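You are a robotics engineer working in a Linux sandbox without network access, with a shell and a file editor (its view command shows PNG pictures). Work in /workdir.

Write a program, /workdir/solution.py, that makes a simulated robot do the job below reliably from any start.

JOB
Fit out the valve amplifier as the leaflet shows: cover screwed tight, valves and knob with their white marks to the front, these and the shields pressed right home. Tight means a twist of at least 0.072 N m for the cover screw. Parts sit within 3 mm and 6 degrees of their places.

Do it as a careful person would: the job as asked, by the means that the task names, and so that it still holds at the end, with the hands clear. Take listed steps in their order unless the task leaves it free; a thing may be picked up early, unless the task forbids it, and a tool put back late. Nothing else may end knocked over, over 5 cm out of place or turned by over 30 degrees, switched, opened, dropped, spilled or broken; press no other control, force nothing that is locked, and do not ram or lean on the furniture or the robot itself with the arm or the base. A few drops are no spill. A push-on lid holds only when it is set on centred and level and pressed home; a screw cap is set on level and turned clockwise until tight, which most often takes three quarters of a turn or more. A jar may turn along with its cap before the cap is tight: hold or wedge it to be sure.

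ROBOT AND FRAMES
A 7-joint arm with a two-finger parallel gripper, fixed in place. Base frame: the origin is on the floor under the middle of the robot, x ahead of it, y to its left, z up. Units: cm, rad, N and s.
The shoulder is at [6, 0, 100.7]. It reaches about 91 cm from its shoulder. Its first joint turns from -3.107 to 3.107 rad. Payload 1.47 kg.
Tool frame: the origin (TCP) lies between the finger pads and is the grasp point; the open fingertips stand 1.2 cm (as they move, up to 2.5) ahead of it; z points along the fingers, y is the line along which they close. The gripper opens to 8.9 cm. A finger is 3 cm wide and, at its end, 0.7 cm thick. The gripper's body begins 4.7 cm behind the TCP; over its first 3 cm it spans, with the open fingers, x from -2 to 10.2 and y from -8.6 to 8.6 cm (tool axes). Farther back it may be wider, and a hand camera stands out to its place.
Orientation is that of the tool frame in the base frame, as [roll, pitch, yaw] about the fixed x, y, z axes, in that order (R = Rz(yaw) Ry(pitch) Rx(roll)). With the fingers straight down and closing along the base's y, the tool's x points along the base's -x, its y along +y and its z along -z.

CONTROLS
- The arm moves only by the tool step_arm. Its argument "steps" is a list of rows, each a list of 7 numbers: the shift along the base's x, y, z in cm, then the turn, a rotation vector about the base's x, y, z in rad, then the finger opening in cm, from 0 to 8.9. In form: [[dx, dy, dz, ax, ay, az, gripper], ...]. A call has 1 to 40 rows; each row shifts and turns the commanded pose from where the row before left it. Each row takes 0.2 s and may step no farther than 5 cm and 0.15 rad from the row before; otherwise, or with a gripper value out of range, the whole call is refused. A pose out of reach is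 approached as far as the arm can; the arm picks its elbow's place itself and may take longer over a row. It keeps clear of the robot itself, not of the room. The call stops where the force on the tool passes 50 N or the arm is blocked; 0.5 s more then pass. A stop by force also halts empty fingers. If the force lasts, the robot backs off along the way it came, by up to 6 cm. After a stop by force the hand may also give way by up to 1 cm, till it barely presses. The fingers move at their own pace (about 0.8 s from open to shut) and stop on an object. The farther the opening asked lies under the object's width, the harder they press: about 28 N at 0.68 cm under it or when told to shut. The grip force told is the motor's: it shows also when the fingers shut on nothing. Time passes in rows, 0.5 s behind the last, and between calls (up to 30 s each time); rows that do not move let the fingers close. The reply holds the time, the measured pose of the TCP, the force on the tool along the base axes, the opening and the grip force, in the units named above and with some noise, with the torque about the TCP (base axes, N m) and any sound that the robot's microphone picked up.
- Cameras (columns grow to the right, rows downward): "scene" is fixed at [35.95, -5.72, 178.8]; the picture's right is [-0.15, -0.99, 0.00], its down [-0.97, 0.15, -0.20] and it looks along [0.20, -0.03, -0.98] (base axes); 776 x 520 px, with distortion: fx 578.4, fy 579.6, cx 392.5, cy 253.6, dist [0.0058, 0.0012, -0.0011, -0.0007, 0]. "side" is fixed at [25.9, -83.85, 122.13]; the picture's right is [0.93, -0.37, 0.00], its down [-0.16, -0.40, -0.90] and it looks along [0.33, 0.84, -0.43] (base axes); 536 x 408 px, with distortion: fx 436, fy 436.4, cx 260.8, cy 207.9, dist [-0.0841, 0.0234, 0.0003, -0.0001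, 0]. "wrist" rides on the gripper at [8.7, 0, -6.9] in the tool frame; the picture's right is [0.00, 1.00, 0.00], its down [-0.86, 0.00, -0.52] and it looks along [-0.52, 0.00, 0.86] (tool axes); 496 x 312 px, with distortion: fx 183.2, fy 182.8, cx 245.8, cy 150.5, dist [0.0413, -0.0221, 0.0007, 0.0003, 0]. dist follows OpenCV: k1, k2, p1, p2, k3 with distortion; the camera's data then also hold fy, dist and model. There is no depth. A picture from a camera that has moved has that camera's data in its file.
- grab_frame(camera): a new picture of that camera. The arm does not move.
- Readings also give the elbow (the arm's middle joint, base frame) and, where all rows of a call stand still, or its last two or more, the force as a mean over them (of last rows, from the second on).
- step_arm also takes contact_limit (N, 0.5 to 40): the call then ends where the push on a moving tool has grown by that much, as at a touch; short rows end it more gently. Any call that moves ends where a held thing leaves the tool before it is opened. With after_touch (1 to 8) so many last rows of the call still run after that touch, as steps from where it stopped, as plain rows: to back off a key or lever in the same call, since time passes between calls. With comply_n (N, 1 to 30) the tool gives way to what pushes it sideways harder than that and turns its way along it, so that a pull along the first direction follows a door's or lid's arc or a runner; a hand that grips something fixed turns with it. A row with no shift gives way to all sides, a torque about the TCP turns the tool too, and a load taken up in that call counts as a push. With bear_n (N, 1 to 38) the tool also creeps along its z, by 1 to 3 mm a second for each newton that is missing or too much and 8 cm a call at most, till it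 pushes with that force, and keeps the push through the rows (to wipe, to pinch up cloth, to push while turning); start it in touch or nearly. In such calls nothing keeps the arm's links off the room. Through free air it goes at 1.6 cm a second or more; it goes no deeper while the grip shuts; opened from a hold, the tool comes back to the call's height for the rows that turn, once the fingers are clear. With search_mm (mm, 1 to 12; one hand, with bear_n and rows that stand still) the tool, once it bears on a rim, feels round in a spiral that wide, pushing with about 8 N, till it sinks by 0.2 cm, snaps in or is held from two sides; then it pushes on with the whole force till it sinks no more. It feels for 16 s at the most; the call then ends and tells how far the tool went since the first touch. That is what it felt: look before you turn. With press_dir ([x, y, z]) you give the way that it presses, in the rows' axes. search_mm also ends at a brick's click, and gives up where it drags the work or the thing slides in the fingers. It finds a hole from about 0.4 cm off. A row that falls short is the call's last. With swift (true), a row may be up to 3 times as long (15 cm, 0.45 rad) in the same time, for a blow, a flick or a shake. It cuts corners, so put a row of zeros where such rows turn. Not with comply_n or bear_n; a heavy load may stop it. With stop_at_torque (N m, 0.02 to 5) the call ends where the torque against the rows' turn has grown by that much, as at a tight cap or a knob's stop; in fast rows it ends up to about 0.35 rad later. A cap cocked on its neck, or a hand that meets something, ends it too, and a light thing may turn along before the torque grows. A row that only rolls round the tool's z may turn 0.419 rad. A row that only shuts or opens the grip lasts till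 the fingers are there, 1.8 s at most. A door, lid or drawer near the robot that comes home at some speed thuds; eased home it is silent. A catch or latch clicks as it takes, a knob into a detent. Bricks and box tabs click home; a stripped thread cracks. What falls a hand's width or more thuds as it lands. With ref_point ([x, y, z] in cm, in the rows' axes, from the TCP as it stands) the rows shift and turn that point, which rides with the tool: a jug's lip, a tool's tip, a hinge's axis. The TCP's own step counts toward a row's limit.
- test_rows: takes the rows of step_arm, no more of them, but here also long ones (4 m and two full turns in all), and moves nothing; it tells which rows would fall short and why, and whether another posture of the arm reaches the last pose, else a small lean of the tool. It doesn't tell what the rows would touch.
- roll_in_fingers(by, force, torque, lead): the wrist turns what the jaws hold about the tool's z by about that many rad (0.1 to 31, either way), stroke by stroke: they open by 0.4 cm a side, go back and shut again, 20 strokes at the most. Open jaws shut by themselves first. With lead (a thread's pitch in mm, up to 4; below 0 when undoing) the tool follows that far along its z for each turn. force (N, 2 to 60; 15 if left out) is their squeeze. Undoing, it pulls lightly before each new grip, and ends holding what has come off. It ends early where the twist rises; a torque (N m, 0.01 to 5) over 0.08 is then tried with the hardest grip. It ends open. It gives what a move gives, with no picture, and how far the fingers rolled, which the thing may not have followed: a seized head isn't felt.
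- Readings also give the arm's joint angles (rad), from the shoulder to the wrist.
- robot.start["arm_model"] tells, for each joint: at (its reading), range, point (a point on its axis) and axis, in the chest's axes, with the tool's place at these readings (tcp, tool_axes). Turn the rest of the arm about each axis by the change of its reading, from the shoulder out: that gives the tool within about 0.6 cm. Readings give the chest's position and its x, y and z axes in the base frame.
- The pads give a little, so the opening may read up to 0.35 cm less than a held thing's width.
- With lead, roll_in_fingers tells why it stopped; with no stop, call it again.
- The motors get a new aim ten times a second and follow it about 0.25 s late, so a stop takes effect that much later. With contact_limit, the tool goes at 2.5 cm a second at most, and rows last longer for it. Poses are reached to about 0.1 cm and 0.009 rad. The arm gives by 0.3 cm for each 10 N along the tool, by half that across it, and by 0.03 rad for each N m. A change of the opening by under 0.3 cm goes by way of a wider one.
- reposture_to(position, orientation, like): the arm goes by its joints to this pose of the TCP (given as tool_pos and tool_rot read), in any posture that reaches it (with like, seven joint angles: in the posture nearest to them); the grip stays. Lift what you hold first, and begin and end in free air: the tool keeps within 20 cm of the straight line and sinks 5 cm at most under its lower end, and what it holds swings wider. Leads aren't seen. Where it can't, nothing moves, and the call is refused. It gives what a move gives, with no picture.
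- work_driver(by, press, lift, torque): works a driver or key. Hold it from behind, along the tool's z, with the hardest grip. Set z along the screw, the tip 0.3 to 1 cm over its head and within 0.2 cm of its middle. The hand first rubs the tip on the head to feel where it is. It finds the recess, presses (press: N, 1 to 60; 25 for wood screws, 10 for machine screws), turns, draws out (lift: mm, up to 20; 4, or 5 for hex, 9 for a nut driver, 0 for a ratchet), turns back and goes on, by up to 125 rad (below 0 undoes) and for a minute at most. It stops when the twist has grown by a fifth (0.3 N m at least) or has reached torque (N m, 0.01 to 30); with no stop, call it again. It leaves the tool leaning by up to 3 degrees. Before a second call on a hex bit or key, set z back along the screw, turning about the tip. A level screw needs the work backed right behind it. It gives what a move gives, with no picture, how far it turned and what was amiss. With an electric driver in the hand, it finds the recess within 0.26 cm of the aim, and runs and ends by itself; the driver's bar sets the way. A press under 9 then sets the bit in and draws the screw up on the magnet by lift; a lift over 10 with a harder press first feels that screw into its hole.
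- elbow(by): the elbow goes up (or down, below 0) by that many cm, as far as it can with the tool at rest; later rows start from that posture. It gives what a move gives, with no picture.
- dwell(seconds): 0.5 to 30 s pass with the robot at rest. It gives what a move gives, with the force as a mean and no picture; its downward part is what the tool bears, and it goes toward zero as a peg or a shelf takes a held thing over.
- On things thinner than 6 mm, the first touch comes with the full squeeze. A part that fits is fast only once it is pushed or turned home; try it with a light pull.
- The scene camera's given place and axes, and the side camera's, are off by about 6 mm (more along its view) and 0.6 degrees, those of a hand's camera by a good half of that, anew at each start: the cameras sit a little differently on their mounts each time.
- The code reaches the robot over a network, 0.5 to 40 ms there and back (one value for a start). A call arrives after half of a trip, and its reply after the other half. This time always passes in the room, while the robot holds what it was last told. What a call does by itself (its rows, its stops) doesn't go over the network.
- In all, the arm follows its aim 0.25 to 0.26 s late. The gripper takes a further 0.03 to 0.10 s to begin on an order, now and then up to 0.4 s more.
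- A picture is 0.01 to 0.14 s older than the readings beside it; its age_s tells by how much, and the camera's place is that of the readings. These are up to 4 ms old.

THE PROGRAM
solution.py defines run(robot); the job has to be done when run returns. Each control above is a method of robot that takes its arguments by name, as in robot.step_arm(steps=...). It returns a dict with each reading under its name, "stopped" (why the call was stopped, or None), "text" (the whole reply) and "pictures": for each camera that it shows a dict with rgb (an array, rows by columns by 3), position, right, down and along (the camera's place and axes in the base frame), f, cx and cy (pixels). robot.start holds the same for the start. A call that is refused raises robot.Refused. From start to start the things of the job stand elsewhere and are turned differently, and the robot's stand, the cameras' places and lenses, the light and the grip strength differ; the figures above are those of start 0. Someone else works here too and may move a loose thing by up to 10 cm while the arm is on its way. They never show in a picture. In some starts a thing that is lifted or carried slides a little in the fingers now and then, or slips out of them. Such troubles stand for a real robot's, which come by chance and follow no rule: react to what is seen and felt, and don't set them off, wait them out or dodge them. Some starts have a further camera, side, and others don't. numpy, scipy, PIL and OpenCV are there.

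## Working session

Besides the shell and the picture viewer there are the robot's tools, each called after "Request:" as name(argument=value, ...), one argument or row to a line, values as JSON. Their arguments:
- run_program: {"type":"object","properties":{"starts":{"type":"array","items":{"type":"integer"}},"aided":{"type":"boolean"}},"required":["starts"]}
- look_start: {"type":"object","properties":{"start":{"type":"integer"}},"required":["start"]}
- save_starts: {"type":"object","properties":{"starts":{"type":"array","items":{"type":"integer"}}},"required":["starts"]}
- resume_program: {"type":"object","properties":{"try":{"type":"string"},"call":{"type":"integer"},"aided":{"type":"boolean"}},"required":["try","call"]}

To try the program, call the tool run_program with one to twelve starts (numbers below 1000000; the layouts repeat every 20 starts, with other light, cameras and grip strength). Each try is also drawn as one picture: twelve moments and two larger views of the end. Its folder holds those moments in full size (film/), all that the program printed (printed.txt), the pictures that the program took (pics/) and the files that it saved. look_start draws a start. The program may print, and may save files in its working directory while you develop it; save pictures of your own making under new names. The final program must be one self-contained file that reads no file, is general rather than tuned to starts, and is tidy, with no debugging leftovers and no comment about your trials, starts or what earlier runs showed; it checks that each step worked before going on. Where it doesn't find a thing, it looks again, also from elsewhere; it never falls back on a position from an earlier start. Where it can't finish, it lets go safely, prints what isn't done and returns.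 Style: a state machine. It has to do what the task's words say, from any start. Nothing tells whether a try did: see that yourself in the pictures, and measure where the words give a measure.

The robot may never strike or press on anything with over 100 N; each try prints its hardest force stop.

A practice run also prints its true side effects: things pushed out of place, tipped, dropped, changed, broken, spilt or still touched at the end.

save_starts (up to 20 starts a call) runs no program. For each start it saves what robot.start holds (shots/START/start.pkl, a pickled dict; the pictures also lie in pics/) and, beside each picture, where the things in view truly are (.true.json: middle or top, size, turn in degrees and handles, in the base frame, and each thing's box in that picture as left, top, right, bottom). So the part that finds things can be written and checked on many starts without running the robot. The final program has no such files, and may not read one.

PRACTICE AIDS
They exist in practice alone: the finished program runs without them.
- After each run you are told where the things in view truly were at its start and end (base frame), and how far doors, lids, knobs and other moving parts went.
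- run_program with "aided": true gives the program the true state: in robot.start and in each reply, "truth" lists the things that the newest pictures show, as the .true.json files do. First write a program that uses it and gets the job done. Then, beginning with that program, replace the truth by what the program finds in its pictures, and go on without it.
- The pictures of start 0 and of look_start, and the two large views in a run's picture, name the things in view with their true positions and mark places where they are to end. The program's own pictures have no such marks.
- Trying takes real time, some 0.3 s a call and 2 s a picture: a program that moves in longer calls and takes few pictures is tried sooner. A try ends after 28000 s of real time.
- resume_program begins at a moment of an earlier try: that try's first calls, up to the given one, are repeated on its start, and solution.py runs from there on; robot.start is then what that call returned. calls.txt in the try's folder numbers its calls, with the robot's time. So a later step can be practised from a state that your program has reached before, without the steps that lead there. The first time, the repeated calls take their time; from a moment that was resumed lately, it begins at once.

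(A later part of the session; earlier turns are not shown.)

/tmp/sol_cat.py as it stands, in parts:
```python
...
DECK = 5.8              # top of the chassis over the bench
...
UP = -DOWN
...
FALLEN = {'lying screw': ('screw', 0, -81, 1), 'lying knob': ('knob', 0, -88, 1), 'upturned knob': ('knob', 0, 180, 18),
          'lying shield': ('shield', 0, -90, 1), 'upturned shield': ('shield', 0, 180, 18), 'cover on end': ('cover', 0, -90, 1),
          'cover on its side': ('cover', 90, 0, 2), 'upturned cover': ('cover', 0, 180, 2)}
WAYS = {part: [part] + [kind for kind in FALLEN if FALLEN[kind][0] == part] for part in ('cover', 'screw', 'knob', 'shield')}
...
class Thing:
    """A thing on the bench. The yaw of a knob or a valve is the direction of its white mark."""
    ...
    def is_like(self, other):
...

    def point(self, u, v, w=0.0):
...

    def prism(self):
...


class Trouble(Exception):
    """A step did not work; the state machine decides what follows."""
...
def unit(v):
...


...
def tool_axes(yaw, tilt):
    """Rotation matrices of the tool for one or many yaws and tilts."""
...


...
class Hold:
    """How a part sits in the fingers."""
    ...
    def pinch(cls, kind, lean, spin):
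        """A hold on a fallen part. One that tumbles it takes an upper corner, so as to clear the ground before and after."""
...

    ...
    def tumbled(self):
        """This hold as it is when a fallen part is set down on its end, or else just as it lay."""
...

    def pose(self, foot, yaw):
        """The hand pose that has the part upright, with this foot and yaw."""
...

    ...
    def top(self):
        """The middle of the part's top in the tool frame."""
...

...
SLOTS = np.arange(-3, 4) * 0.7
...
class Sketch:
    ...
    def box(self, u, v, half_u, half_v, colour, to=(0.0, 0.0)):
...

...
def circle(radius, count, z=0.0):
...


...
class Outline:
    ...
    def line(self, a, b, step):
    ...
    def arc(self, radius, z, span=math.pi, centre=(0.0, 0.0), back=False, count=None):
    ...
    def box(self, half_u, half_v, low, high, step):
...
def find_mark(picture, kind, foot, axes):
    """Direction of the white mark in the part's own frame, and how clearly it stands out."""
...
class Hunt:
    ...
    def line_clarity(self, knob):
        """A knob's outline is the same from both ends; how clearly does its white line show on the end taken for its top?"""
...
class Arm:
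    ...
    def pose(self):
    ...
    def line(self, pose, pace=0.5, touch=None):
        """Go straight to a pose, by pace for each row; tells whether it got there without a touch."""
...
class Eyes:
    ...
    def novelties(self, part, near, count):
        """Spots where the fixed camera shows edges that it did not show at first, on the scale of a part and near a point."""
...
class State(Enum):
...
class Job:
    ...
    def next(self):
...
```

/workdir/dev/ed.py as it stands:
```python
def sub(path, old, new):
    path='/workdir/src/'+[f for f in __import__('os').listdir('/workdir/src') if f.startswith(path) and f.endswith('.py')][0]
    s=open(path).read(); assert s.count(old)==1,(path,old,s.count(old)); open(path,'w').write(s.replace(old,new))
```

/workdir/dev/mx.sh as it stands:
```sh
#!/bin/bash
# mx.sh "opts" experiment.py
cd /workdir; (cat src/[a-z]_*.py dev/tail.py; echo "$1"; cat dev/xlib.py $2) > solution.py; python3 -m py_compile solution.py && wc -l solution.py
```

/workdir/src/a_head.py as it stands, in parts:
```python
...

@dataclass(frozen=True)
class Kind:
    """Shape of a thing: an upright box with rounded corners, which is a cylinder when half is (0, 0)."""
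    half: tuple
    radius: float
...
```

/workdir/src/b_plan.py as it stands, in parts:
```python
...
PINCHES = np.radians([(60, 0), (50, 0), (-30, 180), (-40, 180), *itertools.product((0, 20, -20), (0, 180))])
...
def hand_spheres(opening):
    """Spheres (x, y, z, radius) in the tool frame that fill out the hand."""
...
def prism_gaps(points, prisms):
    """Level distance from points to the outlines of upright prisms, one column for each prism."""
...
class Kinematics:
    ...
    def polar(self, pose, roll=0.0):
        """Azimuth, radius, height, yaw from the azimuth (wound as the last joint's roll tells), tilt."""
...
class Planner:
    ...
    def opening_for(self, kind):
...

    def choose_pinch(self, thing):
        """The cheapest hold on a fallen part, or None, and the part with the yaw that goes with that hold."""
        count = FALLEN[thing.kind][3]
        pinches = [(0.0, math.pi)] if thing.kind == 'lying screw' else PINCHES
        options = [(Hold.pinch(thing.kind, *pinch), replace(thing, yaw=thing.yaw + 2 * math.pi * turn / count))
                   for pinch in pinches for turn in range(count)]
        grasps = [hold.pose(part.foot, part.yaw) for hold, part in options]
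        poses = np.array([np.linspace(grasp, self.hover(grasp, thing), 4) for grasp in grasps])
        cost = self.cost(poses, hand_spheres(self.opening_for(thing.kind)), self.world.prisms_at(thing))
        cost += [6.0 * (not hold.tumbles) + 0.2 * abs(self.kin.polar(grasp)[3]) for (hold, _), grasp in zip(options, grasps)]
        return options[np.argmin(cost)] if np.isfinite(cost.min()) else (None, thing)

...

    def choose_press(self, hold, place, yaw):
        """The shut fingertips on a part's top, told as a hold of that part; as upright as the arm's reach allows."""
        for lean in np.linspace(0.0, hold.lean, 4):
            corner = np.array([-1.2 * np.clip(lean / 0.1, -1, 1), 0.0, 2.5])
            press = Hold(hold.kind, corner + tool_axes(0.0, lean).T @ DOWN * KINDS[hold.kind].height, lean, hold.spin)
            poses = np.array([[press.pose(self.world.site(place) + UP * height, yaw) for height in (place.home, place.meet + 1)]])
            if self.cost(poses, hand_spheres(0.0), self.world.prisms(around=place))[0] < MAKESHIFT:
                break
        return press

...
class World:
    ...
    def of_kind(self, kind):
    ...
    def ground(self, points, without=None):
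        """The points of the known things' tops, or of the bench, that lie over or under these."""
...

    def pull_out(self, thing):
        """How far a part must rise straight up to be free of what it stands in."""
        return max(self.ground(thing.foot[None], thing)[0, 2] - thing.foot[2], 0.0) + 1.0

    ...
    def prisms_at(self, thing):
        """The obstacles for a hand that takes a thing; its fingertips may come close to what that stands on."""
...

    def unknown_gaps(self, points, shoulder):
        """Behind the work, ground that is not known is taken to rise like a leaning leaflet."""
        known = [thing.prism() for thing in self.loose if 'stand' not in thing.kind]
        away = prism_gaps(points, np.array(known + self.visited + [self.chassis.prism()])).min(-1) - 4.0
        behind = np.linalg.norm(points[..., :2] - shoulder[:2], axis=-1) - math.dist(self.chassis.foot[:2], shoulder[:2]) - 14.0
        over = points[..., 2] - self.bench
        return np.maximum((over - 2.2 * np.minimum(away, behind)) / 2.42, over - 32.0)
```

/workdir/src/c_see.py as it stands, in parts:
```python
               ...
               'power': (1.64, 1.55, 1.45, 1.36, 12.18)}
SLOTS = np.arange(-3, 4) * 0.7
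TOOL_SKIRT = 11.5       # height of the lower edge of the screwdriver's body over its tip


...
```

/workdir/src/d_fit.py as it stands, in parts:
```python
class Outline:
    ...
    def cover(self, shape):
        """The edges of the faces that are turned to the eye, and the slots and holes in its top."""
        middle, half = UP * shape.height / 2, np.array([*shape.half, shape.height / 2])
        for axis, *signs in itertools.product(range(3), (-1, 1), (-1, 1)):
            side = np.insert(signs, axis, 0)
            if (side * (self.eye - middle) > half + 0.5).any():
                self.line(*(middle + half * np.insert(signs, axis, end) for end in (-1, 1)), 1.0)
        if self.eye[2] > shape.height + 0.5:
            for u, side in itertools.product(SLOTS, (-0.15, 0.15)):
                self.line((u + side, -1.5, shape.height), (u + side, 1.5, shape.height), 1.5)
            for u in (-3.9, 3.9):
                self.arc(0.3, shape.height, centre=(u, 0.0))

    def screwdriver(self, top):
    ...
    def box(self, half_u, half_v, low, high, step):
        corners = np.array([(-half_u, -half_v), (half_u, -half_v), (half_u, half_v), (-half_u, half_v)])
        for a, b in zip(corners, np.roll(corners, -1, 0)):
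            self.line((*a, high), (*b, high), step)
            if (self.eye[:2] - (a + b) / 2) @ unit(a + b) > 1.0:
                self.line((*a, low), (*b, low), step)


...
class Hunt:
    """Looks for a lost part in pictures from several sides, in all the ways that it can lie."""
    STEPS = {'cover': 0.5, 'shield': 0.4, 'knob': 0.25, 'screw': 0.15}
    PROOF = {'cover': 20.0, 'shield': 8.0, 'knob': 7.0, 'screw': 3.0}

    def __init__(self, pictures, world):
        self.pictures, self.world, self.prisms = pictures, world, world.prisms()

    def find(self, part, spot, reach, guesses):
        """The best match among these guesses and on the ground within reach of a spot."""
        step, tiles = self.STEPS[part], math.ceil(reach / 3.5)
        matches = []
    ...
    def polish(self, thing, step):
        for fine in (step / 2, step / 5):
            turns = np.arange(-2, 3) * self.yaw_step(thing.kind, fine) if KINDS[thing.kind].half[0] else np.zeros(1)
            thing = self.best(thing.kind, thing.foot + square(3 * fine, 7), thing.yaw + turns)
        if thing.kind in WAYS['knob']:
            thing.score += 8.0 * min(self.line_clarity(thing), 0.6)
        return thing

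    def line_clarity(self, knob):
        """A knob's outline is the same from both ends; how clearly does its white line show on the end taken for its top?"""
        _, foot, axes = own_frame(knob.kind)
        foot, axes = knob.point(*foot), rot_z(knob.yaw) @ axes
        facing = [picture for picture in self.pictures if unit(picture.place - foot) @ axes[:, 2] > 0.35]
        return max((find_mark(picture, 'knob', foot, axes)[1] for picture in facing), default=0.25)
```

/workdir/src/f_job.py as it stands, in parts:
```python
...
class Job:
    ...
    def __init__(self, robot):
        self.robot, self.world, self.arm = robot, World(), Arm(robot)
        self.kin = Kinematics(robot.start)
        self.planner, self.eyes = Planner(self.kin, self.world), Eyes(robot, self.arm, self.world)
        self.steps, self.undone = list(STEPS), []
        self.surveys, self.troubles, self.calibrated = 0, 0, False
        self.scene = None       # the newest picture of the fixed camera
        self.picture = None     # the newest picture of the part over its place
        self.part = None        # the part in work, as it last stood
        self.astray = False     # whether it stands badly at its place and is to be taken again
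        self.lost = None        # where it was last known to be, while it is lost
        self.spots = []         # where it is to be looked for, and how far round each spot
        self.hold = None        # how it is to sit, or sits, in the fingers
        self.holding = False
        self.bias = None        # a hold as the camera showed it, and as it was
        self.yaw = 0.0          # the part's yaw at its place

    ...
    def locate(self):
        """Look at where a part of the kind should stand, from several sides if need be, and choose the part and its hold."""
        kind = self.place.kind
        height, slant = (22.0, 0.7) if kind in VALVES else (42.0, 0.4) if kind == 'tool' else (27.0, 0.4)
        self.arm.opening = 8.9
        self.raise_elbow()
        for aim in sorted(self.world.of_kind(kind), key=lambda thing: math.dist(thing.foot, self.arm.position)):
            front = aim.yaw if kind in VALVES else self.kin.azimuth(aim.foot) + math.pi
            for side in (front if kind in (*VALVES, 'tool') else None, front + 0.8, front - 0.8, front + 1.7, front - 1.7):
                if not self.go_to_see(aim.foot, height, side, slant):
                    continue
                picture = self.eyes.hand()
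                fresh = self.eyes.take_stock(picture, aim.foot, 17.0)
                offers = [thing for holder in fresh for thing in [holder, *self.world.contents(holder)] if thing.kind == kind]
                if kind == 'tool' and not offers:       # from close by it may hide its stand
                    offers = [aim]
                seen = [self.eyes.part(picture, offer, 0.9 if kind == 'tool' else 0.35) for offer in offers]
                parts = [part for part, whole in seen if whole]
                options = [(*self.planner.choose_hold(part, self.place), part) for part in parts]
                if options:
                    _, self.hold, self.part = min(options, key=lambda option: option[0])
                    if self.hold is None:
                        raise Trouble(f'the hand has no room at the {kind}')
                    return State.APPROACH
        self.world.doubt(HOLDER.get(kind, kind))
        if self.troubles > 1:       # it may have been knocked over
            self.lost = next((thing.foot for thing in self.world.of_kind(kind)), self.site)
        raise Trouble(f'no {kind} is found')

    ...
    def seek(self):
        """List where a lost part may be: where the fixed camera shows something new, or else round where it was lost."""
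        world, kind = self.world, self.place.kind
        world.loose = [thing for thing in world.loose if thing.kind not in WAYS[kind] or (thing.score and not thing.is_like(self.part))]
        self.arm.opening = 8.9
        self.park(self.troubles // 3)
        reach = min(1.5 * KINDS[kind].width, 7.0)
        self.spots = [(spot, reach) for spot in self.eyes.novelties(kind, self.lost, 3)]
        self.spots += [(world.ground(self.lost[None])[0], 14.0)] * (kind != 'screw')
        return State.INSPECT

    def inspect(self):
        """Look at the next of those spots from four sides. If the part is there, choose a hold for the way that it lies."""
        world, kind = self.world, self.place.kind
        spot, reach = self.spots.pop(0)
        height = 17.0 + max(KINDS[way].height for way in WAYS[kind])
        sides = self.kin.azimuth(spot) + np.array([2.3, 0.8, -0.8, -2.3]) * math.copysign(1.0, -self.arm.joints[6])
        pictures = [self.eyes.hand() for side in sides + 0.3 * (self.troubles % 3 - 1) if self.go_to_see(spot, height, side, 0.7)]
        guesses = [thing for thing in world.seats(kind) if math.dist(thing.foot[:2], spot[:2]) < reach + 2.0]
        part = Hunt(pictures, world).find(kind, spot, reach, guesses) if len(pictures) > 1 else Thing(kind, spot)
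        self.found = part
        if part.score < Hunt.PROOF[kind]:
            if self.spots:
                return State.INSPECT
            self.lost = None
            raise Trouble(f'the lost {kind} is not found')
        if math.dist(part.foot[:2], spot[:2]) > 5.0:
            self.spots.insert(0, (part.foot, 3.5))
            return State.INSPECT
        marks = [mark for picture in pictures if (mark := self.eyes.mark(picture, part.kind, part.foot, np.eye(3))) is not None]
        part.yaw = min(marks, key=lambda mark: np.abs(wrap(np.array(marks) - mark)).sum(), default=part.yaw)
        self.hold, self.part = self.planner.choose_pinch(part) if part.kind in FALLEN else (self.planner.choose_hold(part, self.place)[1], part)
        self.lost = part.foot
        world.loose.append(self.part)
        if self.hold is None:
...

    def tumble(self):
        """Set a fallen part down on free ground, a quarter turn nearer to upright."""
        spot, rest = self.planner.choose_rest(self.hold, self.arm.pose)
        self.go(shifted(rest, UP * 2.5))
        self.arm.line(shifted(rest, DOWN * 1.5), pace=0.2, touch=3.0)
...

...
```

View /workdir/v/crops.png

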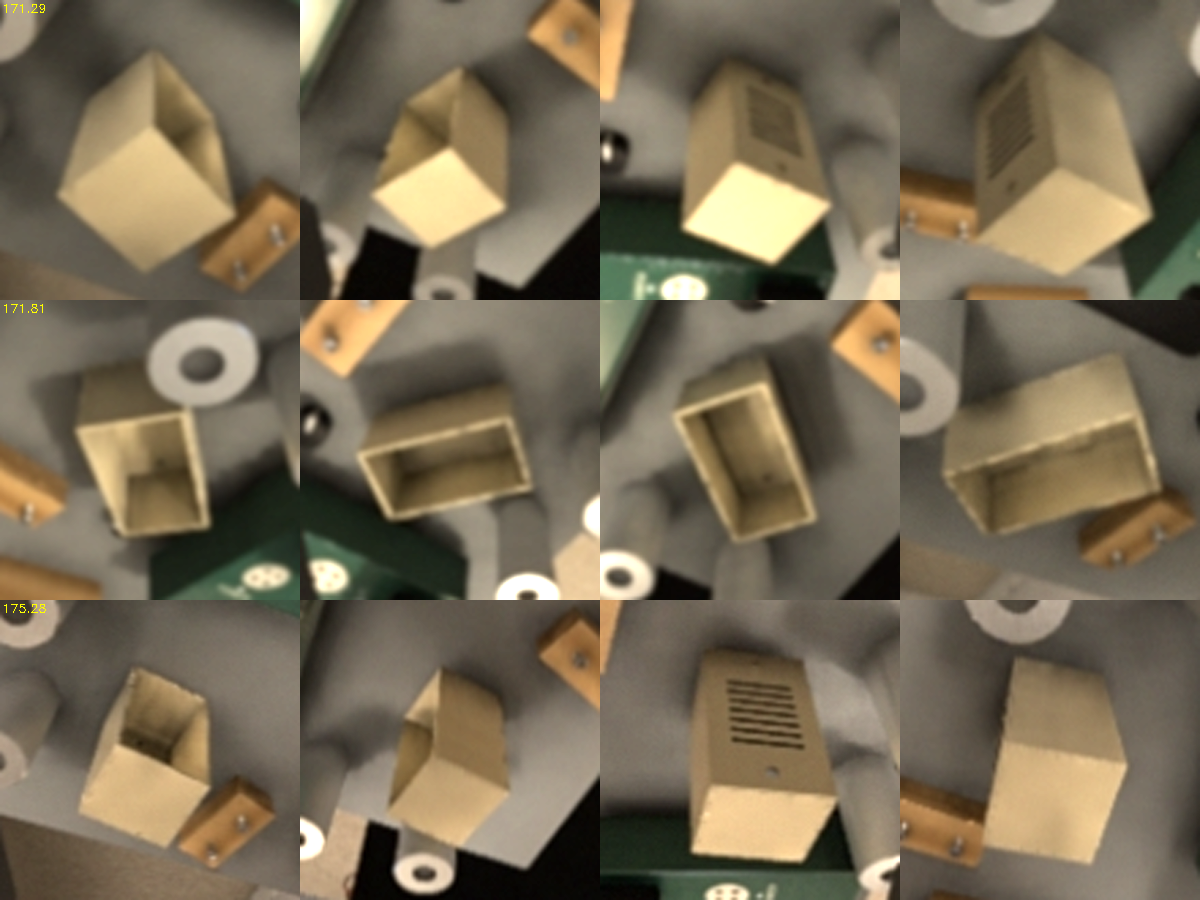

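```bash
cd /workdir; cat > /tmp/e.py <<'EOF'
exec(open('dev/ed.py').read())
sub('d', '''        """The edges of the faces that are turned to the eye, and the slots and holes in its top."""
        middle, half = UP * shape.height / 2, np.array([*shape.half, shape.height / 2])
        for axis, *signs in itertools.product(range(3), (-1, 1), (-1, 1)):
            side = np.insert(signs, axis, 0)
            if (side * (self.eye - middle) > half + 0.5).any():
                self.line(*(middle + half * np.insert(signs, axis, end) for end in (-1, 1)), 1.0)
        if self.eye[2] > shape.height + 0.5:
            for u, side in itertools.product(SLOTS, (-0.15, 0.15)):
                self.line((u + side, -1.5, shape.height), (u + side, 1.5, shape.height), 1.5)
            for u in (-3.9, 3.9):
                self.arc(0.3, shape.height, centre=(u, 0.0))
''', '''        """The edges of the faces that are turned to the eye, the far ones that show through its open side, and its top's marks."""
        middle, half = UP * shape.height / 2, np.array([*shape.half, shape.height / 2])
        corners = {True: [], False: []}
        for axis, *signs in itertools.product(range(3), (-1, 1), (-1, 1)):
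            near = (np.insert(signs, axis, 0) * (self.eye - middle) > half + 0.5).any()
            corners[near].append(np.array([np.insert(signs, axis, end) for end in (-1, 1)]))
        if self.eye[2] < -0.5:
            for ends in corners[False]:
                self.line(*(middle + (half - WALL) * ends), 0.5)
            self.strokes = [stroke for stroke in self.strokes if
                            (np.abs(np.cross(stroke[1], self.eye)[1::-1] / (self.eye[2] - stroke[1, 2])) < half[:2] - 2 * WALL).all()]
        for ends in corners[True]:
            self.line(*(middle + half * ends), 1.0)
        if self.eye[2] > shape.height + 0.5:
            if abs(unit(self.eye - 2 * middle)[0]) < 0.75:
                for u, side in itertools.product(SLOTS, (-0.15, 0.15)):
                    self.line((u + side, -1.5, shape.height), (u + side, 1.5, shape.height), 1.5)
            else:       # seen along their row, the slots run into one patch
                self.box(SLOTS[-1] + 0.2, 1.7, None, shape.height, 0.8)
            for u in (-3.9, 3.9):
                self.arc(0.3, shape.height, centre=(u, 0.0))
''')
sub('d', '''            if (self.eye[:2] - (a + b) / 2) @ unit(a + b) > 1.0:''', '''            if low is not None and (self.eye[:2] - (a + b) / 2) @ unit(a + b) > 1.0:''')
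sub('c', '''SLOTS = np.arange(-3, 4) * 0.7
''', '''SLOTS = np.arange(-3, 4) * 0.7
WALL = 0.2              # thickness of the cover
''')
EOF
python3 /tmp/e.py; python3 dev/t21.py cover 044
```

```text
044_start171 29 cover on end 27.1 (array([0.1, 0. , 0. ]), 90) [[-8.2, -8.2], [27.2, 21.7], [-4.3, -3.7], [-3.9, -3.9]]
044_start171 49 upturned cover 23.2 None [[14.1, 14.1], [2.8, 1.6], [17.7, 19.3], [23.5, 23.5]]
044_start171 64 upturned cover 24.1 None [[15.1, 15.1], [6.0, 1.3], [19.7, 15.2], [24.1, 24.1]]
044_start171 81 upturned cover 26.0 (array([-0. ,  0.1,  0. ]), 180) [[16.4, 16.4], [3.9, 3.9], [20.5, 19.9], [26.4, 26.4]]
044_start173 30 cover 47.6 (array([0. , 0.1, 0.1]), 0) [[47.7, 47.7], [5.3, 0.2], [15.0, 16.5], [23.2, 23.2]]
044_start175 28 cover on end 35.8 (array([ 0., -0., -0.]), 90) [[-2.5, -2.5], [36.4, 26.6], [2.5, 7.5], [-2.1, -2.1]]
044_start175 48 cover 46.1 (array([ 0.1, -0. , -0. ]), 0) [[47.2, 47.2], [0.9, 0.8], [17.5, 19.3], [23.4, 23.4]]
```

```bash
cd /workdir; grep -n -B3 -A3 "forearm" runs/044_start171/trace.txt | cut -c1-250 | head -30; ls runs/044_start171 runs/044_start171/film | head -40
```

```text
55-    knob [ 66.95 -18.39  73.  ] s=0.75 err [-0.05 -0.09  0.  ] yaw -1.1 tilt 0
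56-#97 t=208.0 grasp knob
57-   hold [-0.05  0.    2.86] lean 0.0 spin 30.0
58:      #104 step_arm {} t=224.7 p=[57.93, -23.27, 83.32] F=[-0.3, 0.0, 0.5] gap=2.72 gf=23.6 ['the forearm leant on something, up to 15 N', 'stopped in row 40: the arm was blocked; the commanded pose is now the measured one']
59-carry: the arm was stopped on its way: stopped in row 40: the arm was blocked; the commanded pose is now the measured one
60-#104 t=224.7 recover knob
61:      #105 step_arm {'contact_limit': 20.0} t=225.8 p=[57.92, -23.13, 83.8] F=[-0.3, -0.4, -0.2] gap=2.72 gf=23.3 ['the forearm leant on something, up to 10 N']
62:      #106 step_arm {} t=226.8 p=[58.04, -23.29, 85.04] F=[-1.1, -0.3, -0.2] gap=2.72 gf=23.6 ['the forearm leant on something, up to 19 N', 'stopped in row 3: the arm was blocked (forearm on something outside); the commanded pose i']
63-#107 t=226.8 carry knob
64:      #108 step_arm {} t=232.7 p=[66.93, 1.17, 85.03] F=[0.3, -0.5, 0.2] gap=2.72 gf=23.8 ['the forearm leant on something, up to 10 N']
65-   hold [-0.05 -0.    2.81] lean 0.0 spin 29.0
66-   in hand knob [66.89  1.2  82.22] s=0.00 err [0.09 0.   0.02] yaw -1.4 tilt 0
67-   fit chassis [60.43  1.18 73.  ] s=0.69 err [ 0.03 -0.02  0.  ] yaw -0.5 tilt 0
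runs/044_start171:
calls.txt
film
film.png
log.pkl
pics
printed.txt
solution.py
trace.txt

runs/044_start171/film:
00_0s.png
01_34s.png
02_66s.png
03_92s.png
04_119s.png
05_146s.png
06_180s.png
07_237s.png
08_286s.png
09_350s.png
10_438s.png
11_485s.png
```

```bash
cd /workdir; python3 - <<'EOF'
import cv2, numpy as np, glob
a=cv2.imread('runs/044_start171/film/07_237s.png'); print(a.shape)
p=sorted(glob.glob('runs/044_start171/pics/*scene.png'))[0]; b=cv2.imread(p); print(b.shape)
h=420
cv2.imwrite('v/a.png',np.hstack([cv2.resize(x,(int(x.shape[1]*h/x.shape[0]),h)) for x in (a,b)]))
EOF
sed -n 100,106p runs/044_start171/calls.txt | cut -c1-200
```

```text
(400, 640, 3)
(520, 776, 3)
100 213.7 s step_arm
101 214.8 s step_arm
102 214.8 s grab_frame
103 215.8 s step_arm
104 224.7 s step_arm
105 225.8 s step_arm
106 226.8 s step_arm
```

View /workdir/v/a.png

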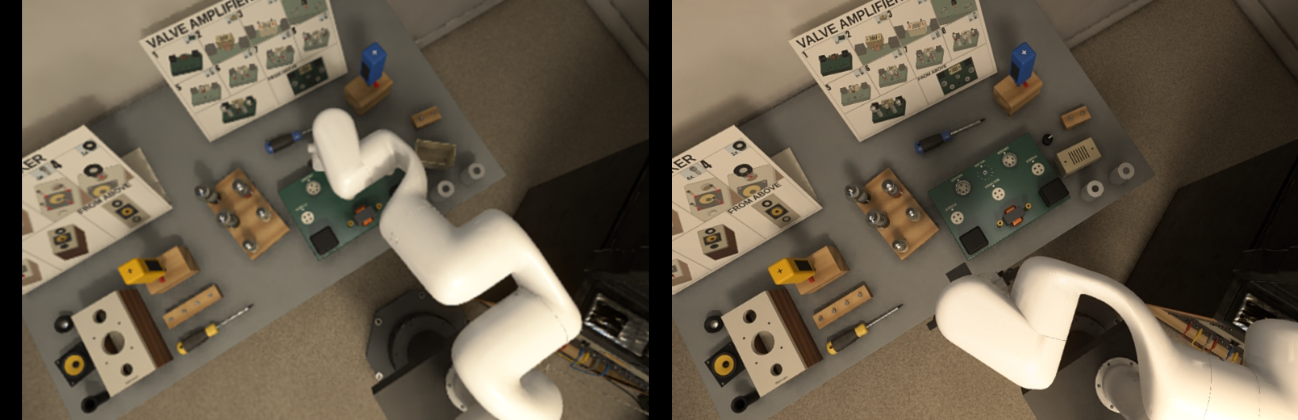

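```bash
cd /workdir; cat > /tmp/e.py <<'EOF'
exec(open('dev/ed.py').read())
s=open('src/b_plan.py').read()
a=s.index('    def choose_pinch(self, thing):'); b=s.index('    def choose_press(self')
s=s[:a]+'''    def pinch_cost(self, hold, foot, yaws, prisms, loaded=False):
        """Cost of a hold on a fallen part at each of some yaws. The wrist, which may be low, had best stay over known ground."""
        poses = np.array([hold.pose(foot, yaw) for yaw in yaws])
        spheres = np.r_[hand_spheres(self.opening_for(hold.kind)), hold.spheres()[::2] if loaded else np.zeros((0, 4))]
        cost = self.cost(poses[:, None] + np.outer((0.0, 3.0, 8.0), (0, 0, 1, 0, 0)), spheres, prisms)
        wrists = poses[:, :3] - self.kin.hand * tool_axes(poses[:, 3], poses[:, 4])[:, :, 2]
        return cost + 0.25 * hold.tumbles * self.world.away(wrists).clip(0.0) + [0.2 * abs(self.kin.polar(pose)[3]) for pose in poses]

    def choose_pinch(self, thing):
        """The cheapest hold by which a fallen part can be taken and set down, or None; and the part with that hold's yaw."""
        yaws = thing.yaw + np.linspace(0.0, 2 * math.pi, FALLEN[thing.kind][3], endpoint=False)
        best = (math.inf, None, thing)
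        for hold in (Hold.pinch(thing.kind, *pinch) for pinch in PINCHES):
            cost = self.pinch_cost(hold, thing.foot, yaws, self.world.prisms_at(thing)) + 3.0 * (not hold.tumbles)
            if cost.min() < best[0]:
                option = cost.min() + self.choose_rest(hold, thing.foot)[0], hold, replace(thing, yaw=yaws[np.argmin(cost)])
                best = min(best, option, key=lambda each: each[0])
        return best[1:]

    def choose_rest(self, hold, start):
        """Cost, spot and hand pose for setting a fallen part down. If it only gets moved, there must be room to tumble it there."""
        yaws, best = np.radians(np.arange(-180, 180, 15)), (math.inf, None, None)
        for extra, spot in sorted(self.world.free_spots(start), key=lambda option: option[0]):
            if extra >= best[0]:
                break
            prisms = self.world.prisms_at(Thing(hold.kind, spot))
            cost = extra + self.pinch_cost(hold.tumbled(), spot, yaws, prisms, loaded=True)
            if not hold.tumbles and cost.min() < best[0]:
                cost += np.min([self.pinch_cost(Hold.pinch(hold.kind, *pinch), spot, yaws, prisms) for pinch in PINCHES[:4]], axis=0)
            best = min(best, (cost.min(), spot, hold.tumbled().pose(spot, yaws[np.argmin(cost)])), key=lambda option: option[0])
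        return best

'''+s[b:]
open('src/b_plan.py','w').write(s)
sub('b','''    def pull_out(self, thing):''','''    def free_spots(self, near):
        """Spots to set a part down on, after their costs: where parts were taken from, and the open stretches of the deck."""
        spots = [(0.3 * math.hypot(*shift), self.ground(np.array([outline[:3] + shift]))[0])
                 for outline in self.visited for shift in np.r_[circle(3.0, 6), np.zeros((1, 3))]]
        spots = [(cost, spot) for cost, spot in spots if spot[2] == self.bench]
        spots += [(1.0, self.chassis.point(u, side * v, DECK)) for u, v in OPEN_DECK for side in (-1, 1)]
        return [(cost + 0.02 * math.dist(spot, near), spot) for cost, spot in spots]

    def pull_out(self, thing):''')
sub('b','''    def unknown_gaps(self, points, shoulder):
        """Behind the work, ground that is not known is taken to rise like a leaning leaflet."""
        known = [thing.prism() for thing in self.loose if 'stand' not in thing.kind]
        away = prism_gaps(points, np.array(known + self.visited + [self.chassis.prism()])).min(-1) - 4.0
''','''    def away(self, points):
        """How far points are out over ground that is not known."""
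        known = [thing.prism() for thing in self.loose if 'stand' not in thing.kind]
        return prism_gaps(points, np.array(known + self.visited + [self.chassis.prism()])).min(-1) - 4.0

    def unknown_gaps(self, points, shoulder):
        """Behind the work, ground that is not known is taken to rise like a leaning leaflet."""
''')
sub('b','np.minimum(away, behind)','np.minimum(self.away(points), behind)')
sub('a','''

@dataclass(frozen=True)
class Place:''','''OPEN_DECK = ((-1.0, 1.5), (-0.5, 6.0), (-1.5, 11.0), (-6.0, 12.0))      # u and v of level spots on it, to both sides


@dataclass(frozen=True)
class Place:''')
sub('d','''        return max((find_mark(picture, 'knob', foot, axes)[1] for picture in facing), default=0.25)''',
'''        marks = [find_mark(picture, 'knob', foot, axes) for picture in facing] or [(0.0, 0.25)]
        return abs(np.mean([np.clip(clarity, 0.0, 0.6) * np.exp(1j * mark) for mark, clarity in marks]))''')
sub('d',"8.0 * min(self.line_clarity(thing), 0.6)","8.0 * self.line_clarity(thing)")
sub('d',"'cover': 20.0,","'cover': 15.0,")
sub('f','''        if self.troubles > 1:       # it may have been knocked over
            self.lost = next((thing.foot for thing in self.world.of_kind(kind)), self.site)
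''','''        if kind in WAYS and self.troubles > 1:      # it may have been knocked over
            return State.SEEK
''')
sub('f','''        world.loose = [thing for thing in world.loose if thing.kind not in WAYS[kind] or (thing.score and not thing.is_like(self.part))]
''','''        near = next((thing.foot for thing in world.of_kind(kind)), self.site) if self.lost is None else self.lost
        world.loose = [thing for thing in world.loose
                       if thing.kind not in WAYS[kind] or (thing.score and not thing.is_like(self.part))]
''')
sub('f',"self.eyes.novelties(kind, self.lost, 3)]","self.eyes.novelties(kind, near, 2 + self.troubles // 2)]")
sub('f',"world.ground(self.lost[None])[0], 14.0)","world.ground(near[None])[0], 14.0)")
sub('f','''            self.lost = None
            raise Trouble(f'the lost''','''            raise Trouble(f'the lost''')
sub('f','''        spot, rest = self.planner.choose_rest(self.hold, self.arm.pose)
''','''        _, spot, rest = self.planner.choose_rest(self.hold, self.arm.position)
        if spot is None:
            raise Trouble(f'there is no room to set the {self.hold.kind} down')
''')
EOF
python3 /tmp/e.py; python3 dev/t21.py knob,shield 044 | cut -c1-220
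```

```text
044_start171 151 lying shield 2.7 (array([-1.4,  1.4,  3.4]), 0) [[-2.3, -2.3], [2.8, 1.1], [-1.8, -1.8]]
044_start171 159 lying shield 5.3 (array([1.7, 2.4, 3.4]), 0) [[-2.1, -2.1], [3.9, 5.3], [-1.2, -1.2]]
044_start171 167 lying shield 3.7 (array([ 8.8, -0.2, -2.2]), 0) [[-3.7, -3.7], [4.8, 4.2], [-2.7, -2.7]]
044_start171 175 upturned shield 2.8 (array([ 3.5, 14.6,  5.6]), 0) [[2.8, 2.8], [3.2, 2.0], [2.8, 2.8]]
044_start173 78 lying knob 12.8 (array([ 0.1, -0. ,  0.2]), 86) [[np.float64(6.4), np.float64(6.4)], [np.float64(12.8), np.float64(9.7)], [np.float64(8.1), np.float64(8.1)]]
044_start173 97 knob 14.9 (array([-0. ,  0.1,  0.1]), 0) [[np.float64(14.9), np.float64(14.9)], [np.float64(5.9), np.float64(7.3)], [np.float64(12.1), np.float64(12.1)]]
044_start173 161 lying shield 11.2 (array([ 0. , -0. ,  0.1]), 90) [[-3.5, -3.5], [11.3, 10.5], [-1.8, -1.8]]
044_start173 180 shield 18.2 (array([-0. ,  0. ,  0.1]), 0) [[18.2, 18.2], [0.7, 0.3], [13.0, 13.0]]
044_start173 239 lying shield 11.6 (array([-0.1,  0. ,  0.1]), 90) [[-3.1, -3.1], [11.6, 11.6], [-2.2, -2.2]]
044_start173 258 lying shield 12.9 (array([0. , 0. , 0.1]), 90) [[-3.0, -3.0], [12.9, 12.0], [-2.4, -2.4]]
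044_start173 277 lying shield 13.6 (array([-0.1,  0. ,  0.2]), 90) [[-1.0, -1.0], [13.8, 11.9], [-0.1, -0.1]]
044_start173 296 lying shield 11.8 (array([-0.1,  0. ,  0.2]), 90) [[-4.0, -4.0], [11.9, 10.6], [-2.7, -2.7]]
044_start173 316 lying shield 12.4 (array([-0. ,  0. ,  0.2]), 90) [[-3.1, -3.1], [12.4, 11.4], [-2.0, -2.0]]
044_start175 102 knob 15.5 (array([ 0.,  0., -0.]), 0) [[np.float64(15.5), np.float64(15.5)], [np.float64(9.5), np.float64(4.9)], [np.float64(12.7), np.float64(12.7)]]
044_start175 159 lying shield 11.4 (array([ 0.1,  0.1, -0. ]), 90) [[-3.0, -3.0], [11.4, 9.9], [-2.3, -2.3]]
044_start175 179 shield 17.9 (array([-0.1,  0.1, -0.1]), 0) [[17.9, 17.9], [-2.4, -3.0], [12.4, 12.4]]
044_start175 242 lying shield 18.0 (array([-0. ,  0.1, -0. ]), 90) [[1.3, 1.3], [17.1, 18.1], [0.9, 0.9]]
044_start175 263 lying shield 14.5 (array([-0., -0., -0.]), 90) [[-2.5, -2.5], [13.5, 14.5], [-1.1, -1.1]]
044_start175 282 lying shield 13.8 (array([-0.,  0., -0.]), 90) [[-1.4, -1.4], [13.8, 13.2], [-1.7, -1.7]]
044_start175 302 lying shield 18.5 (array([-0. ,  0.1,  0.1]), 90) [[-3.1, -3.1], [18.7, 16.3], [-1.9, -1.9]]
044_start175 321 lying shield 16.4 (array([-0. ,  0.1, -0. ]), 90) [[-1.9, -1.9], [16.4, 14.6], [-0.9, -0.9]]
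044_start178 52 lying knob 14.2 (array([-0.1,  0. ,  0.1]), 86) [[np.float64(6.7), np.float64(6.7)], [np.float64(14.2), np.float64(9.9)], [np.float64(8.1), np.float64(8.1)]]
```

```bash
cd /workdir; dev/mx.sh "ONLY=('cover','knob','shield'); DROP=ONLY" dev/x14.py
```

```text
2409 solution.py
```

Request:
run_program(
  starts=[173,175,178,164,167,169],
  aided=true,
)

```text
start 173: the program ran to its end; ended at 494 s after 285 calls; force stops 18, the hardest at 79 N; side effects: none; picture: runs/045_start173/film.png
truly, at the start (base frame, cm): amplifier chassis middle [32.4, -29.6, 78.5], turned -135.0 degrees; transformer cover middle [14.2, -51.5, 75.6], turned -132.0 degrees; cover screw middle [19.4, -57.1, 75.6], turned 143.0 degrees; cover screw middle [17.2, -60.0, 75.6], turned 143.0 degrees; volume knob middle [25.9, -50.6, 73.9], turned -27.0 degrees; rectifier valve middle [49.7, -18.7, 79.5], turned 170.0 degrees; driver valve middle [46.2, -5.2, 78.6], turned 110.0 degrees; driver valve middle [44.0, -13.1, 78.6], turned -175.0 degrees; power valve middle [51.9, -10.8, 80.4], turned 95.0 degrees; power valve middle [57.6, -16.4, 80.4], turned 150.0 degrees; valve shield middle [12.8, -36.6, 77.1], turned 139.0 degrees; valve shield middle [6.8, -44.3, 77.1], turned 123.0 degrees; electric cross screwdriver middle [27.0, -64.2, 88.9], turned -130.0 degrees; way bar (green end pushed in: it drives in; red: o middle [26.6, -63.9, 83.8], slid to 0.5 (shut -0.5, open 0.5); cover screw block middle [18.3, -58.5, 74.2], turned -127.0 degrees; electric cross screwdriver shaft middle [27.1, -64.3, 78.5], turned to -0.0 degrees (shut 0.0, open 360.0)
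truly, at the end (base frame, cm): amplifier chassis middle [32.4, -29.6, 78.5], turned -135.0 degrees; transformer cover middle [37.0, -34.3, 81.4], turned 45.0 degrees; cover screw middle [19.4, -57.1, 75.6], turned 143.0 degrees; cover screw middle [17.2, -60.0, 75.6], turned 143.0 degrees; volume knob middle [27.7, -24.9, 79.9], turned -134.0 degrees; rectifier valve middle [49.7, -18.7, 79.5], turned 170.0 degrees; driver valve middle [46.2, -5.2, 78.6], turned 110.0 degrees; driver valve middle [44.0, -13.1, 78.6], turned -175.0 degrees; power valve middle [51.9, -10.8, 80.4], turned 95.0 degrees; power valve middle [57.6, -16.4, 80.4], turned 150.0 degrees; valve shield middle [12.8, -36.6, 77.1], turned 139.0 degrees; valve shield middle [33.0, -20.5, 82.9], turned -99.0 degrees; valve rack middle [49.4, -13.3, 74.3], turned -135.0 degrees; woofer screw middle [60.4, 0.6, 75.6], turned 135.0 degrees; cross screwdriver middle [57.3, 7.8, 74.5], turned -135.0 degrees; electric cross screwdriver middle [71.6, -3.0, 88.9], turned -135.0 degrees
truly, parts that move: way bar (green end pushed in: it drives in; red: o slides from -5 (shut) to 5 (open) mm: 5 at the start, 5 to 5 on the way, 5 at the end; electric cross screwdriver shaft turns from 0 (shut) to 360 (open) degrees: -0 at the start, -0 to -0 on the way, -0 at the end; charging case lid turns from 0 (shut) to 100 (open) degrees: -0 at the start, -0 to -0 on the way, -0 at the end; rack drawer latch turns from 0 (shut) to 35 (open) degrees: -0 at the start, -0 to -0 on the way, -0 at the end
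carry: the cover is not in the fingers
carry: the knob is not in the fingers
carry: the shield is not in the fingers
inspect: the lost shield is not found
seek: the arm was stopped on its way: stopped in row 3: the force on the tool passed its limit at 70 N (the readings are from after the stop); the commanded pose is now the measured one
seek: the arm was stopped on its way: stopped in row 3: the force on the tool passed its limit at 66 N (the readings are from after the stop); the commanded pose is now the measured one
seek: the arm was stopped on its way: stopped in row 3: the force on the tool passed its limit at 64 N (the readings are from after the stop); the commanded pose is now the measured one
seek: the arm was stopped on its way: stopped in row 3: the force on the tool passed its limit at 65 N (the readings are from after the stop); the commanded pose is now the measured one
SKIPPED right shield
locate: no shield is found
carry: the shield is not in the fingers
The amplifier is fitted out.

start 175: the program ran to its end; ended at 700 s after 356 calls; force stops 1, the hardest at 50 N; side effects: none; picture: runs/045_start175/film.png
truly, at the start (base frame, cm): amplifier chassis middle [48.8, -3.0, 78.5], turned -90.0 degrees; transformer cover middle [48.0, -28.6, 75.6], turned -84.0 degrees; cover screw middle [56.7, -34.4, 75.6], turned 161.0 degrees; cover screw middle [55.6, -37.8, 75.6], turned 161.0 degrees; volume knob middle [69.5, -12.2, 73.9], turned -41.0 degrees; rectifier valve middle [55.6, 19.6, 79.5], turned -145.0 degrees; driver valve middle [43.5, 26.7, 78.6], turned 155.0 degrees; driver valve middle [47.6, 19.6, 78.6], turned -130.0 degrees; power valve middle [51.5, 26.8, 80.4], turned 140.0 degrees; power valve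 middle [59.5, 26.8, 80.4], turned -165.0 degrees; valve shield middle [39.0, -21.7, 77.1], turned 178.0 degrees; valve shield middle [39.3, -31.0, 77.1], turned 157.0 degrees; electric cross screwdriver middle [68.3, -32.4, 88.9], turned -105.0 degrees; way bar (green end pushed in: it drives in; red: o middle [67.8, -32.3, 83.8], slid to 0.5 (shut -0.5, open 0.5)
truly, at the end (base frame, cm): amplifier chassis middle [48.8, -3.0, 78.5], turned -90.0 degrees; transformer cover middle [55.4, -3.0, 81.4], turned 90.0 degrees; cover screw middle [56.7, -34.4, 75.6], turned 161.0 degrees; cover screw middle [55.6, -37.8, 75.6], turned 161.0 degrees; volume knob middle [42.2, -3.0, 79.9], turned -91.0 degrees; rectifier valve middle [55.6, 19.6, 79.5], turned -145.0 degrees; driver valve middle [43.5, 26.7, 78.6], turned 155.0 degrees; driver valve middle [47.6, 19.6, 78.6], turned -130.0 degrees; power valve middle [51.5, 26.8, 80.4], turned 140.0 degrees; power valve middle [59.5, 26.8, 80.4], turned -165.0 degrees; valve shield middle [47.1, -33.9, 75.0], turned 118.0 degrees; valve shield middle [39.1, -30.9, 77.1], turned -90.0 degrees
truly, parts that move: way bar (green end pushed in: it drives in; red: o slides from -5 (shut) to 5 (open) mm: 5 at the start, 5 to 5 on the way, 5 at the end; electric cross screwdriver shaft turns from 0 (shut) to 360 (open) degrees: -0 at the start, -0 to -0 on the way, -0 at the end
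carry: the arm was stopped on its way: stopped in row 30: the arm was blocked (forearm on something outside); the commanded pose is now the measured one
carry: the knob is not in the fingers
carry: the shield is not in the fingers
inspect: the lost shield is not found
SKIPPED right shield
carry: the shield is not in the fingers
grasp: the hand touched something on its way to the lying shield
tumble: something is in the way of the lying shield
tumble: something is in the way of the lying shield
SKIPPED left shield
The amplifier is fitted out.

start 178: the program ran to its end; ended at 516 s after 299 calls; force stops 0; side effects: none; picture: runs/045_start178/film.png
truly, at the start (base frame, cm): amplifier chassis middle [58.8, 2.0, 78.5], turned -90.0 degrees; transformer cover middle [59.3, -22.6, 75.6], turned -84.0 degrees; cover screw middle [69.0, -29.0, 75.6], turned 163.0 degrees; cover screw middle [68.0, -32.5, 75.6], turned 163.0 degrees; volume knob middle [73.2, -14.8, 73.9], turned 55.0 degrees; rectifier valve middle [63.6, 23.0, 79.5], turned -139.0 degrees; driver valve middle [50.9, 28.9, 78.6], turned 161.0 degrees; driver valve middle [55.6, 22.2, 78.6], turned -124.0 degrees; power valve middle [58.9, 29.7, 80.4], turned 146.0 degrees; power valve middle [66.9, 30.5, 80.4], turned -159.0 degrees; valve shield middle [49.8, -20.0, 77.1], turned 168.0 degrees; valve shield middle [59.6, -32.5, 77.1], turned -164.0 degrees
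truly, at the end (base frame, cm): amplifier chassis middle [58.8, 2.0, 78.5], turned -90.0 degrees; transformer cover middle [65.4, 2.0, 81.4], turned 90.0 degrees; cover screw middle [69.0, -29.0, 75.6], turned 163.0 degrees; cover screw middle [68.0, -32.5, 75.6], turned 163.0 degrees; volume knob middle [52.2, 2.0, 79.9], turned -91.0 degrees; rectifier valve middle [63.6, 23.0, 79.5], turned -139.0 degrees; driver valve middle [50.9, 28.9, 78.6], turned 161.0 degrees; driver valve middle [55.6, 22.2, 78.6], turned -124.0 degrees; power valve middle [58.9, 29.7, 80.4], turned 146.0 degrees; power valve middle [66.9, 30.5, 80.4], turned -159.0 degrees; valve shield middle [59.4, 0.9, 80.9], turned -164.0 degrees; valve shield middle [52.8, -4.8, 83.0], turned -142.0 degrees; foil bag middle [-1.4, -38.9, 75.3], turned -153.0 degrees
truly, parts that move: way bar (green end pushed in: it drives in; red: o slides from -5 (shut) to 5 (open) mm: 5 at the start, 5 to 5 on the way, 5 at the end; electric cross screwdriver shaft turns from 0 (shut) to 360 (open) degrees: -0 at the start, -0 to -0 on the way, -0 at the end
carry: there is no clear way
carry: the knob is not in the fingers
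carry: the shield is not in the fingers
carry: the shield is not in the fingers
inspect: the hand has no room at the lying shield
inspect: the hand has no room at the lying shield
inspect: the hand has no room at the lying shield
inspect: the hand has no room at the lying shield
inspect: the hand has no room at the lying shield
SKIPPED left shield
The amplifier is fitted out.

start 164: the program ran to its end; ended at 434 s after 261 calls; force stops 0; side effects: none; picture: runs/045_start164/film.png
truly, at the start (base frame, cm): amplifier chassis middle [58.8, -8.0, 78.5], turned -90.0 degrees; transformer cover middle [59.8, -32.1, 75.6], turned -100.0 degrees; cover screw middle [70.2, -38.6, 75.6], turned -171.0 degrees; cover screw middle [70.8, -42.2, 75.6], turned -171.0 degrees; volume knob middle [69.3, -26.8, 73.9], turned -95.0 degrees; rectifier valve middle [63.7, 14.4, 79.5], turned -145.0 degrees; driver valve middle [51.6, 21.5, 78.6], turned 155.0 degrees; driver valve middle [55.7, 14.4, 78.6], turned -130.0 degrees; power valve middle [59.6, 21.6, 80.4], turned 140.0 degrees; power valve middle [67.6, 21.7, 80.4], turned -165.0 degrees; valve shield middle [52.0, -30.1, 77.1], turned -5.0 degrees; valve shield middle [50.8, -42.1, 77.1], turned 171.0 degrees; valve rack middle [59.6, 18.0, 74.3], turned -90.0 degrees
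truly, at the end (base frame, cm): amplifier chassis middle [58.8, -8.0, 78.5], turned -90.0 degrees; transformer cover middle [65.3, -8.1, 81.4], turned 90.0 degrees; cover screw middle [70.2, -38.6, 75.6], turned -171.0 degrees; cover screw middle [70.8, -42.2, 75.6], turned -171.0 degrees; volume knob middle [52.2, -8.0, 79.9], turned -89.0 degrees; rectifier valve middle [63.7, 14.4, 79.5], turned -145.0 degrees; driver valve middle [51.6, 21.5, 78.6], turned 155.0 degrees; driver valve middle [55.7, 14.4, 78.6], turned -130.0 degrees; power valve middle [59.6, 21.6, 80.4], turned 140.0 degrees; power valve middle [67.6, 21.7, 80.4], turned -165.0 degrees; valve shield middle [52.8, -1.2, 82.9], turned -88.0 degrees; valve shield middle [52.8, -14.8, 82.9], turned -50.0 degrees; cross screwdriver middle [50.0, 36.0, 74.5], turned -90.0 degrees; woofer screw middle [57.3, 33.1, 75.6], turned 180.0 degrees; valve rack middle [59.6, 18.0, 74.3], turned -90.0 degrees; woofer screw middle [57.3, 36.7, 75.6], turned 180.0 degrees
truly, parts that move: way bar (green end pushed in: it drives in; red: o slides from -5 (shut) to 5 (open) mm: 5 at the start, 5 to 5 on the way, 5 at the end; electric cross screwdriver shaft turns from 0 (shut) to 360 (open) degrees: -0 at the start, -0 to -0 on the way, -0 at the end
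carry: the cover is not in the fingers
carry: there is no clear way
carry: the shield is not in the fingers
carry: the shield is not in the fingers
The amplifier is fitted out.

start 167: the program ran to its end; ended at 490 s after 285 calls; force stops 0; side effects: none; picture: runs/045_start167/film.png
truly, at the start (base frame, cm): amplifier chassis middle [65.7, -2.4, 78.5], turned -80.0 degrees; transformer cover middle [65.5, -32.1, 75.6], turned -107.0 degrees; volume knob middle [66.2, -22.7, 73.9], turned -55.0 degrees; rectifier valve middle [69.4, 18.7, 79.5], turned -147.0 degrees; driver valve middle [57.6, 26.2, 78.6], turned 153.0 degrees; driver valve middle [61.4, 18.9, 78.6], turned -132.0 degrees; power valve middle [65.6, 26.0, 80.4], turned 138.0 degrees; power valve middle [73.6, 25.7, 80.4], turned -167.0 degrees; valve shield middle [56.5, -26.0, 77.1], turned 180.0 degrees; valve shield middle [55.9, -33.5, 77.1], turned 152.0 degrees
truly, at the end (base frame, cm): amplifier chassis middle [65.7, -2.4, 78.5], turned -80.0 degrees; transformer cover middle [72.2, -1.3, 81.4], turned -79.0 degrees; volume knob middle [59.2, -3.6, 79.9], turned -79.0 degrees; rectifier valve middle [69.4, 18.7, 79.5], turned -147.0 degrees; driver valve middle [57.6, 26.2, 78.6], turned 153.0 degrees; driver valve middle [61.4, 18.9, 78.6], turned -132.0 degrees; power valve middle [65.6, 26.0, 80.4], turned 138.0 degrees; power valve middle [73.6, 25.7, 80.4], turned -167.0 degrees; valve shield middle [61.0, -10.2, 82.9], turned -26.0 degrees; valve shield middle [58.6, 3.2, 82.9], turned -152.0 degrees
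truly, parts that move: way bar (green end pushed in: it drives in; red: o slides from -5 (shut) to 5 (open) mm: 5 at the start, 5 to 5 on the way, 5 at the end; electric cross screwdriver shaft turns from 0 (shut) to 360 (open) degrees: -0 at the start, -0 to -0 on the way, -0 at the end
carry: there is no clear way
carry: there is no clear way
approach: the shield no longer stands as it did
carry: the shield is not in the fingers
carry: the shield is not in the fingers
The amplifier is fitted out.

start 169: the program ran to its end; ended at 376 s after 221 calls; force stops 0; side effects: none; picture: runs/045_start169/film.png
truly, at the start (base frame, cm): amplifier chassis middle [60.1, -6.9, 78.5], turned -87.0 degrees; transformer cover middle [59.4, -35.6, 75.6], turned -85.0 degrees; volume knob middle [69.4, -29.6, 73.9], turned -43.0 degrees; rectifier valve middle [69.7, 13.4, 79.5], turned -142.0 degrees; driver valve middle [57.3, 19.9, 78.6], turned 158.0 degrees; driver valve middle [61.8, 13.0, 78.6], turned -127.0 degrees; power valve middle [65.3, 20.4, 80.4], turned 143.0 degrees; power valve middle [73.3, 20.8, 80.4], turned -162.0 degrees; valve shield middle [50.9, -28.0, 77.1], turned 164.0 degrees; valve shield middle [51.2, -39.1, 77.1], turned 122.0 degrees
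truly, at the end (base frame, cm): amplifier chassis middle [60.1, -6.9, 78.5], turned -87.0 degrees; transformer cover middle [66.7, -6.5, 81.4], turned 93.0 degrees; volume knob middle [53.5, -7.2, 79.9], turned -87.0 degrees; rectifier valve middle [69.7, 13.4, 79.5], turned -142.0 degrees; driver valve middle [57.3, 19.9, 78.6], turned 158.0 degrees; driver valve middle [61.8, 13.0, 78.6], turned -127.0 degrees; power valve middle [65.3, 20.4, 80.4], turned 143.0 degrees; power valve middle [73.3, 20.8, 80.4], turned -162.0 degrees; valve shield middle [53.8, -0.4, 82.9], turned 180.0 degrees; valve shield middle [59.3, -12.7, 80.9], turned 169.0 degrees; cross screwdriver middle [50.0, 36.0, 74.5], turned -90.0 degrees; woofer screw middle [57.3, 33.1, 75.6], turned 180.0 degrees; woofer screw middle [57.3, 36.7, 75.6], turned -180.0 degrees
truly, parts that move: way bar (green end pushed in: it drives in; red: o slides from -5 (shut) to 5 (open) mm: 5 at the start, 5 to 5 on the way, 5 at the end; electric cross screwdriver shaft turns from 0 (shut) to 360 (open) degrees: -0 at the start, -0 to -0 on the way, -0 at the end
carry: the cover is not in the fingers
carry: there is no clear way
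carry: the shield is not in the fingers
inspect: the hand has no room at the lying shield
inspect: the hand has no room at the lying shield
inspect: the hand has no room at the lying shield
inspect: the hand has no room at the lying shield
inspect: the hand has no room at the lying shield
SKIPPED right shield
carry: there is no clear way
The amplifier is fitted out.
```

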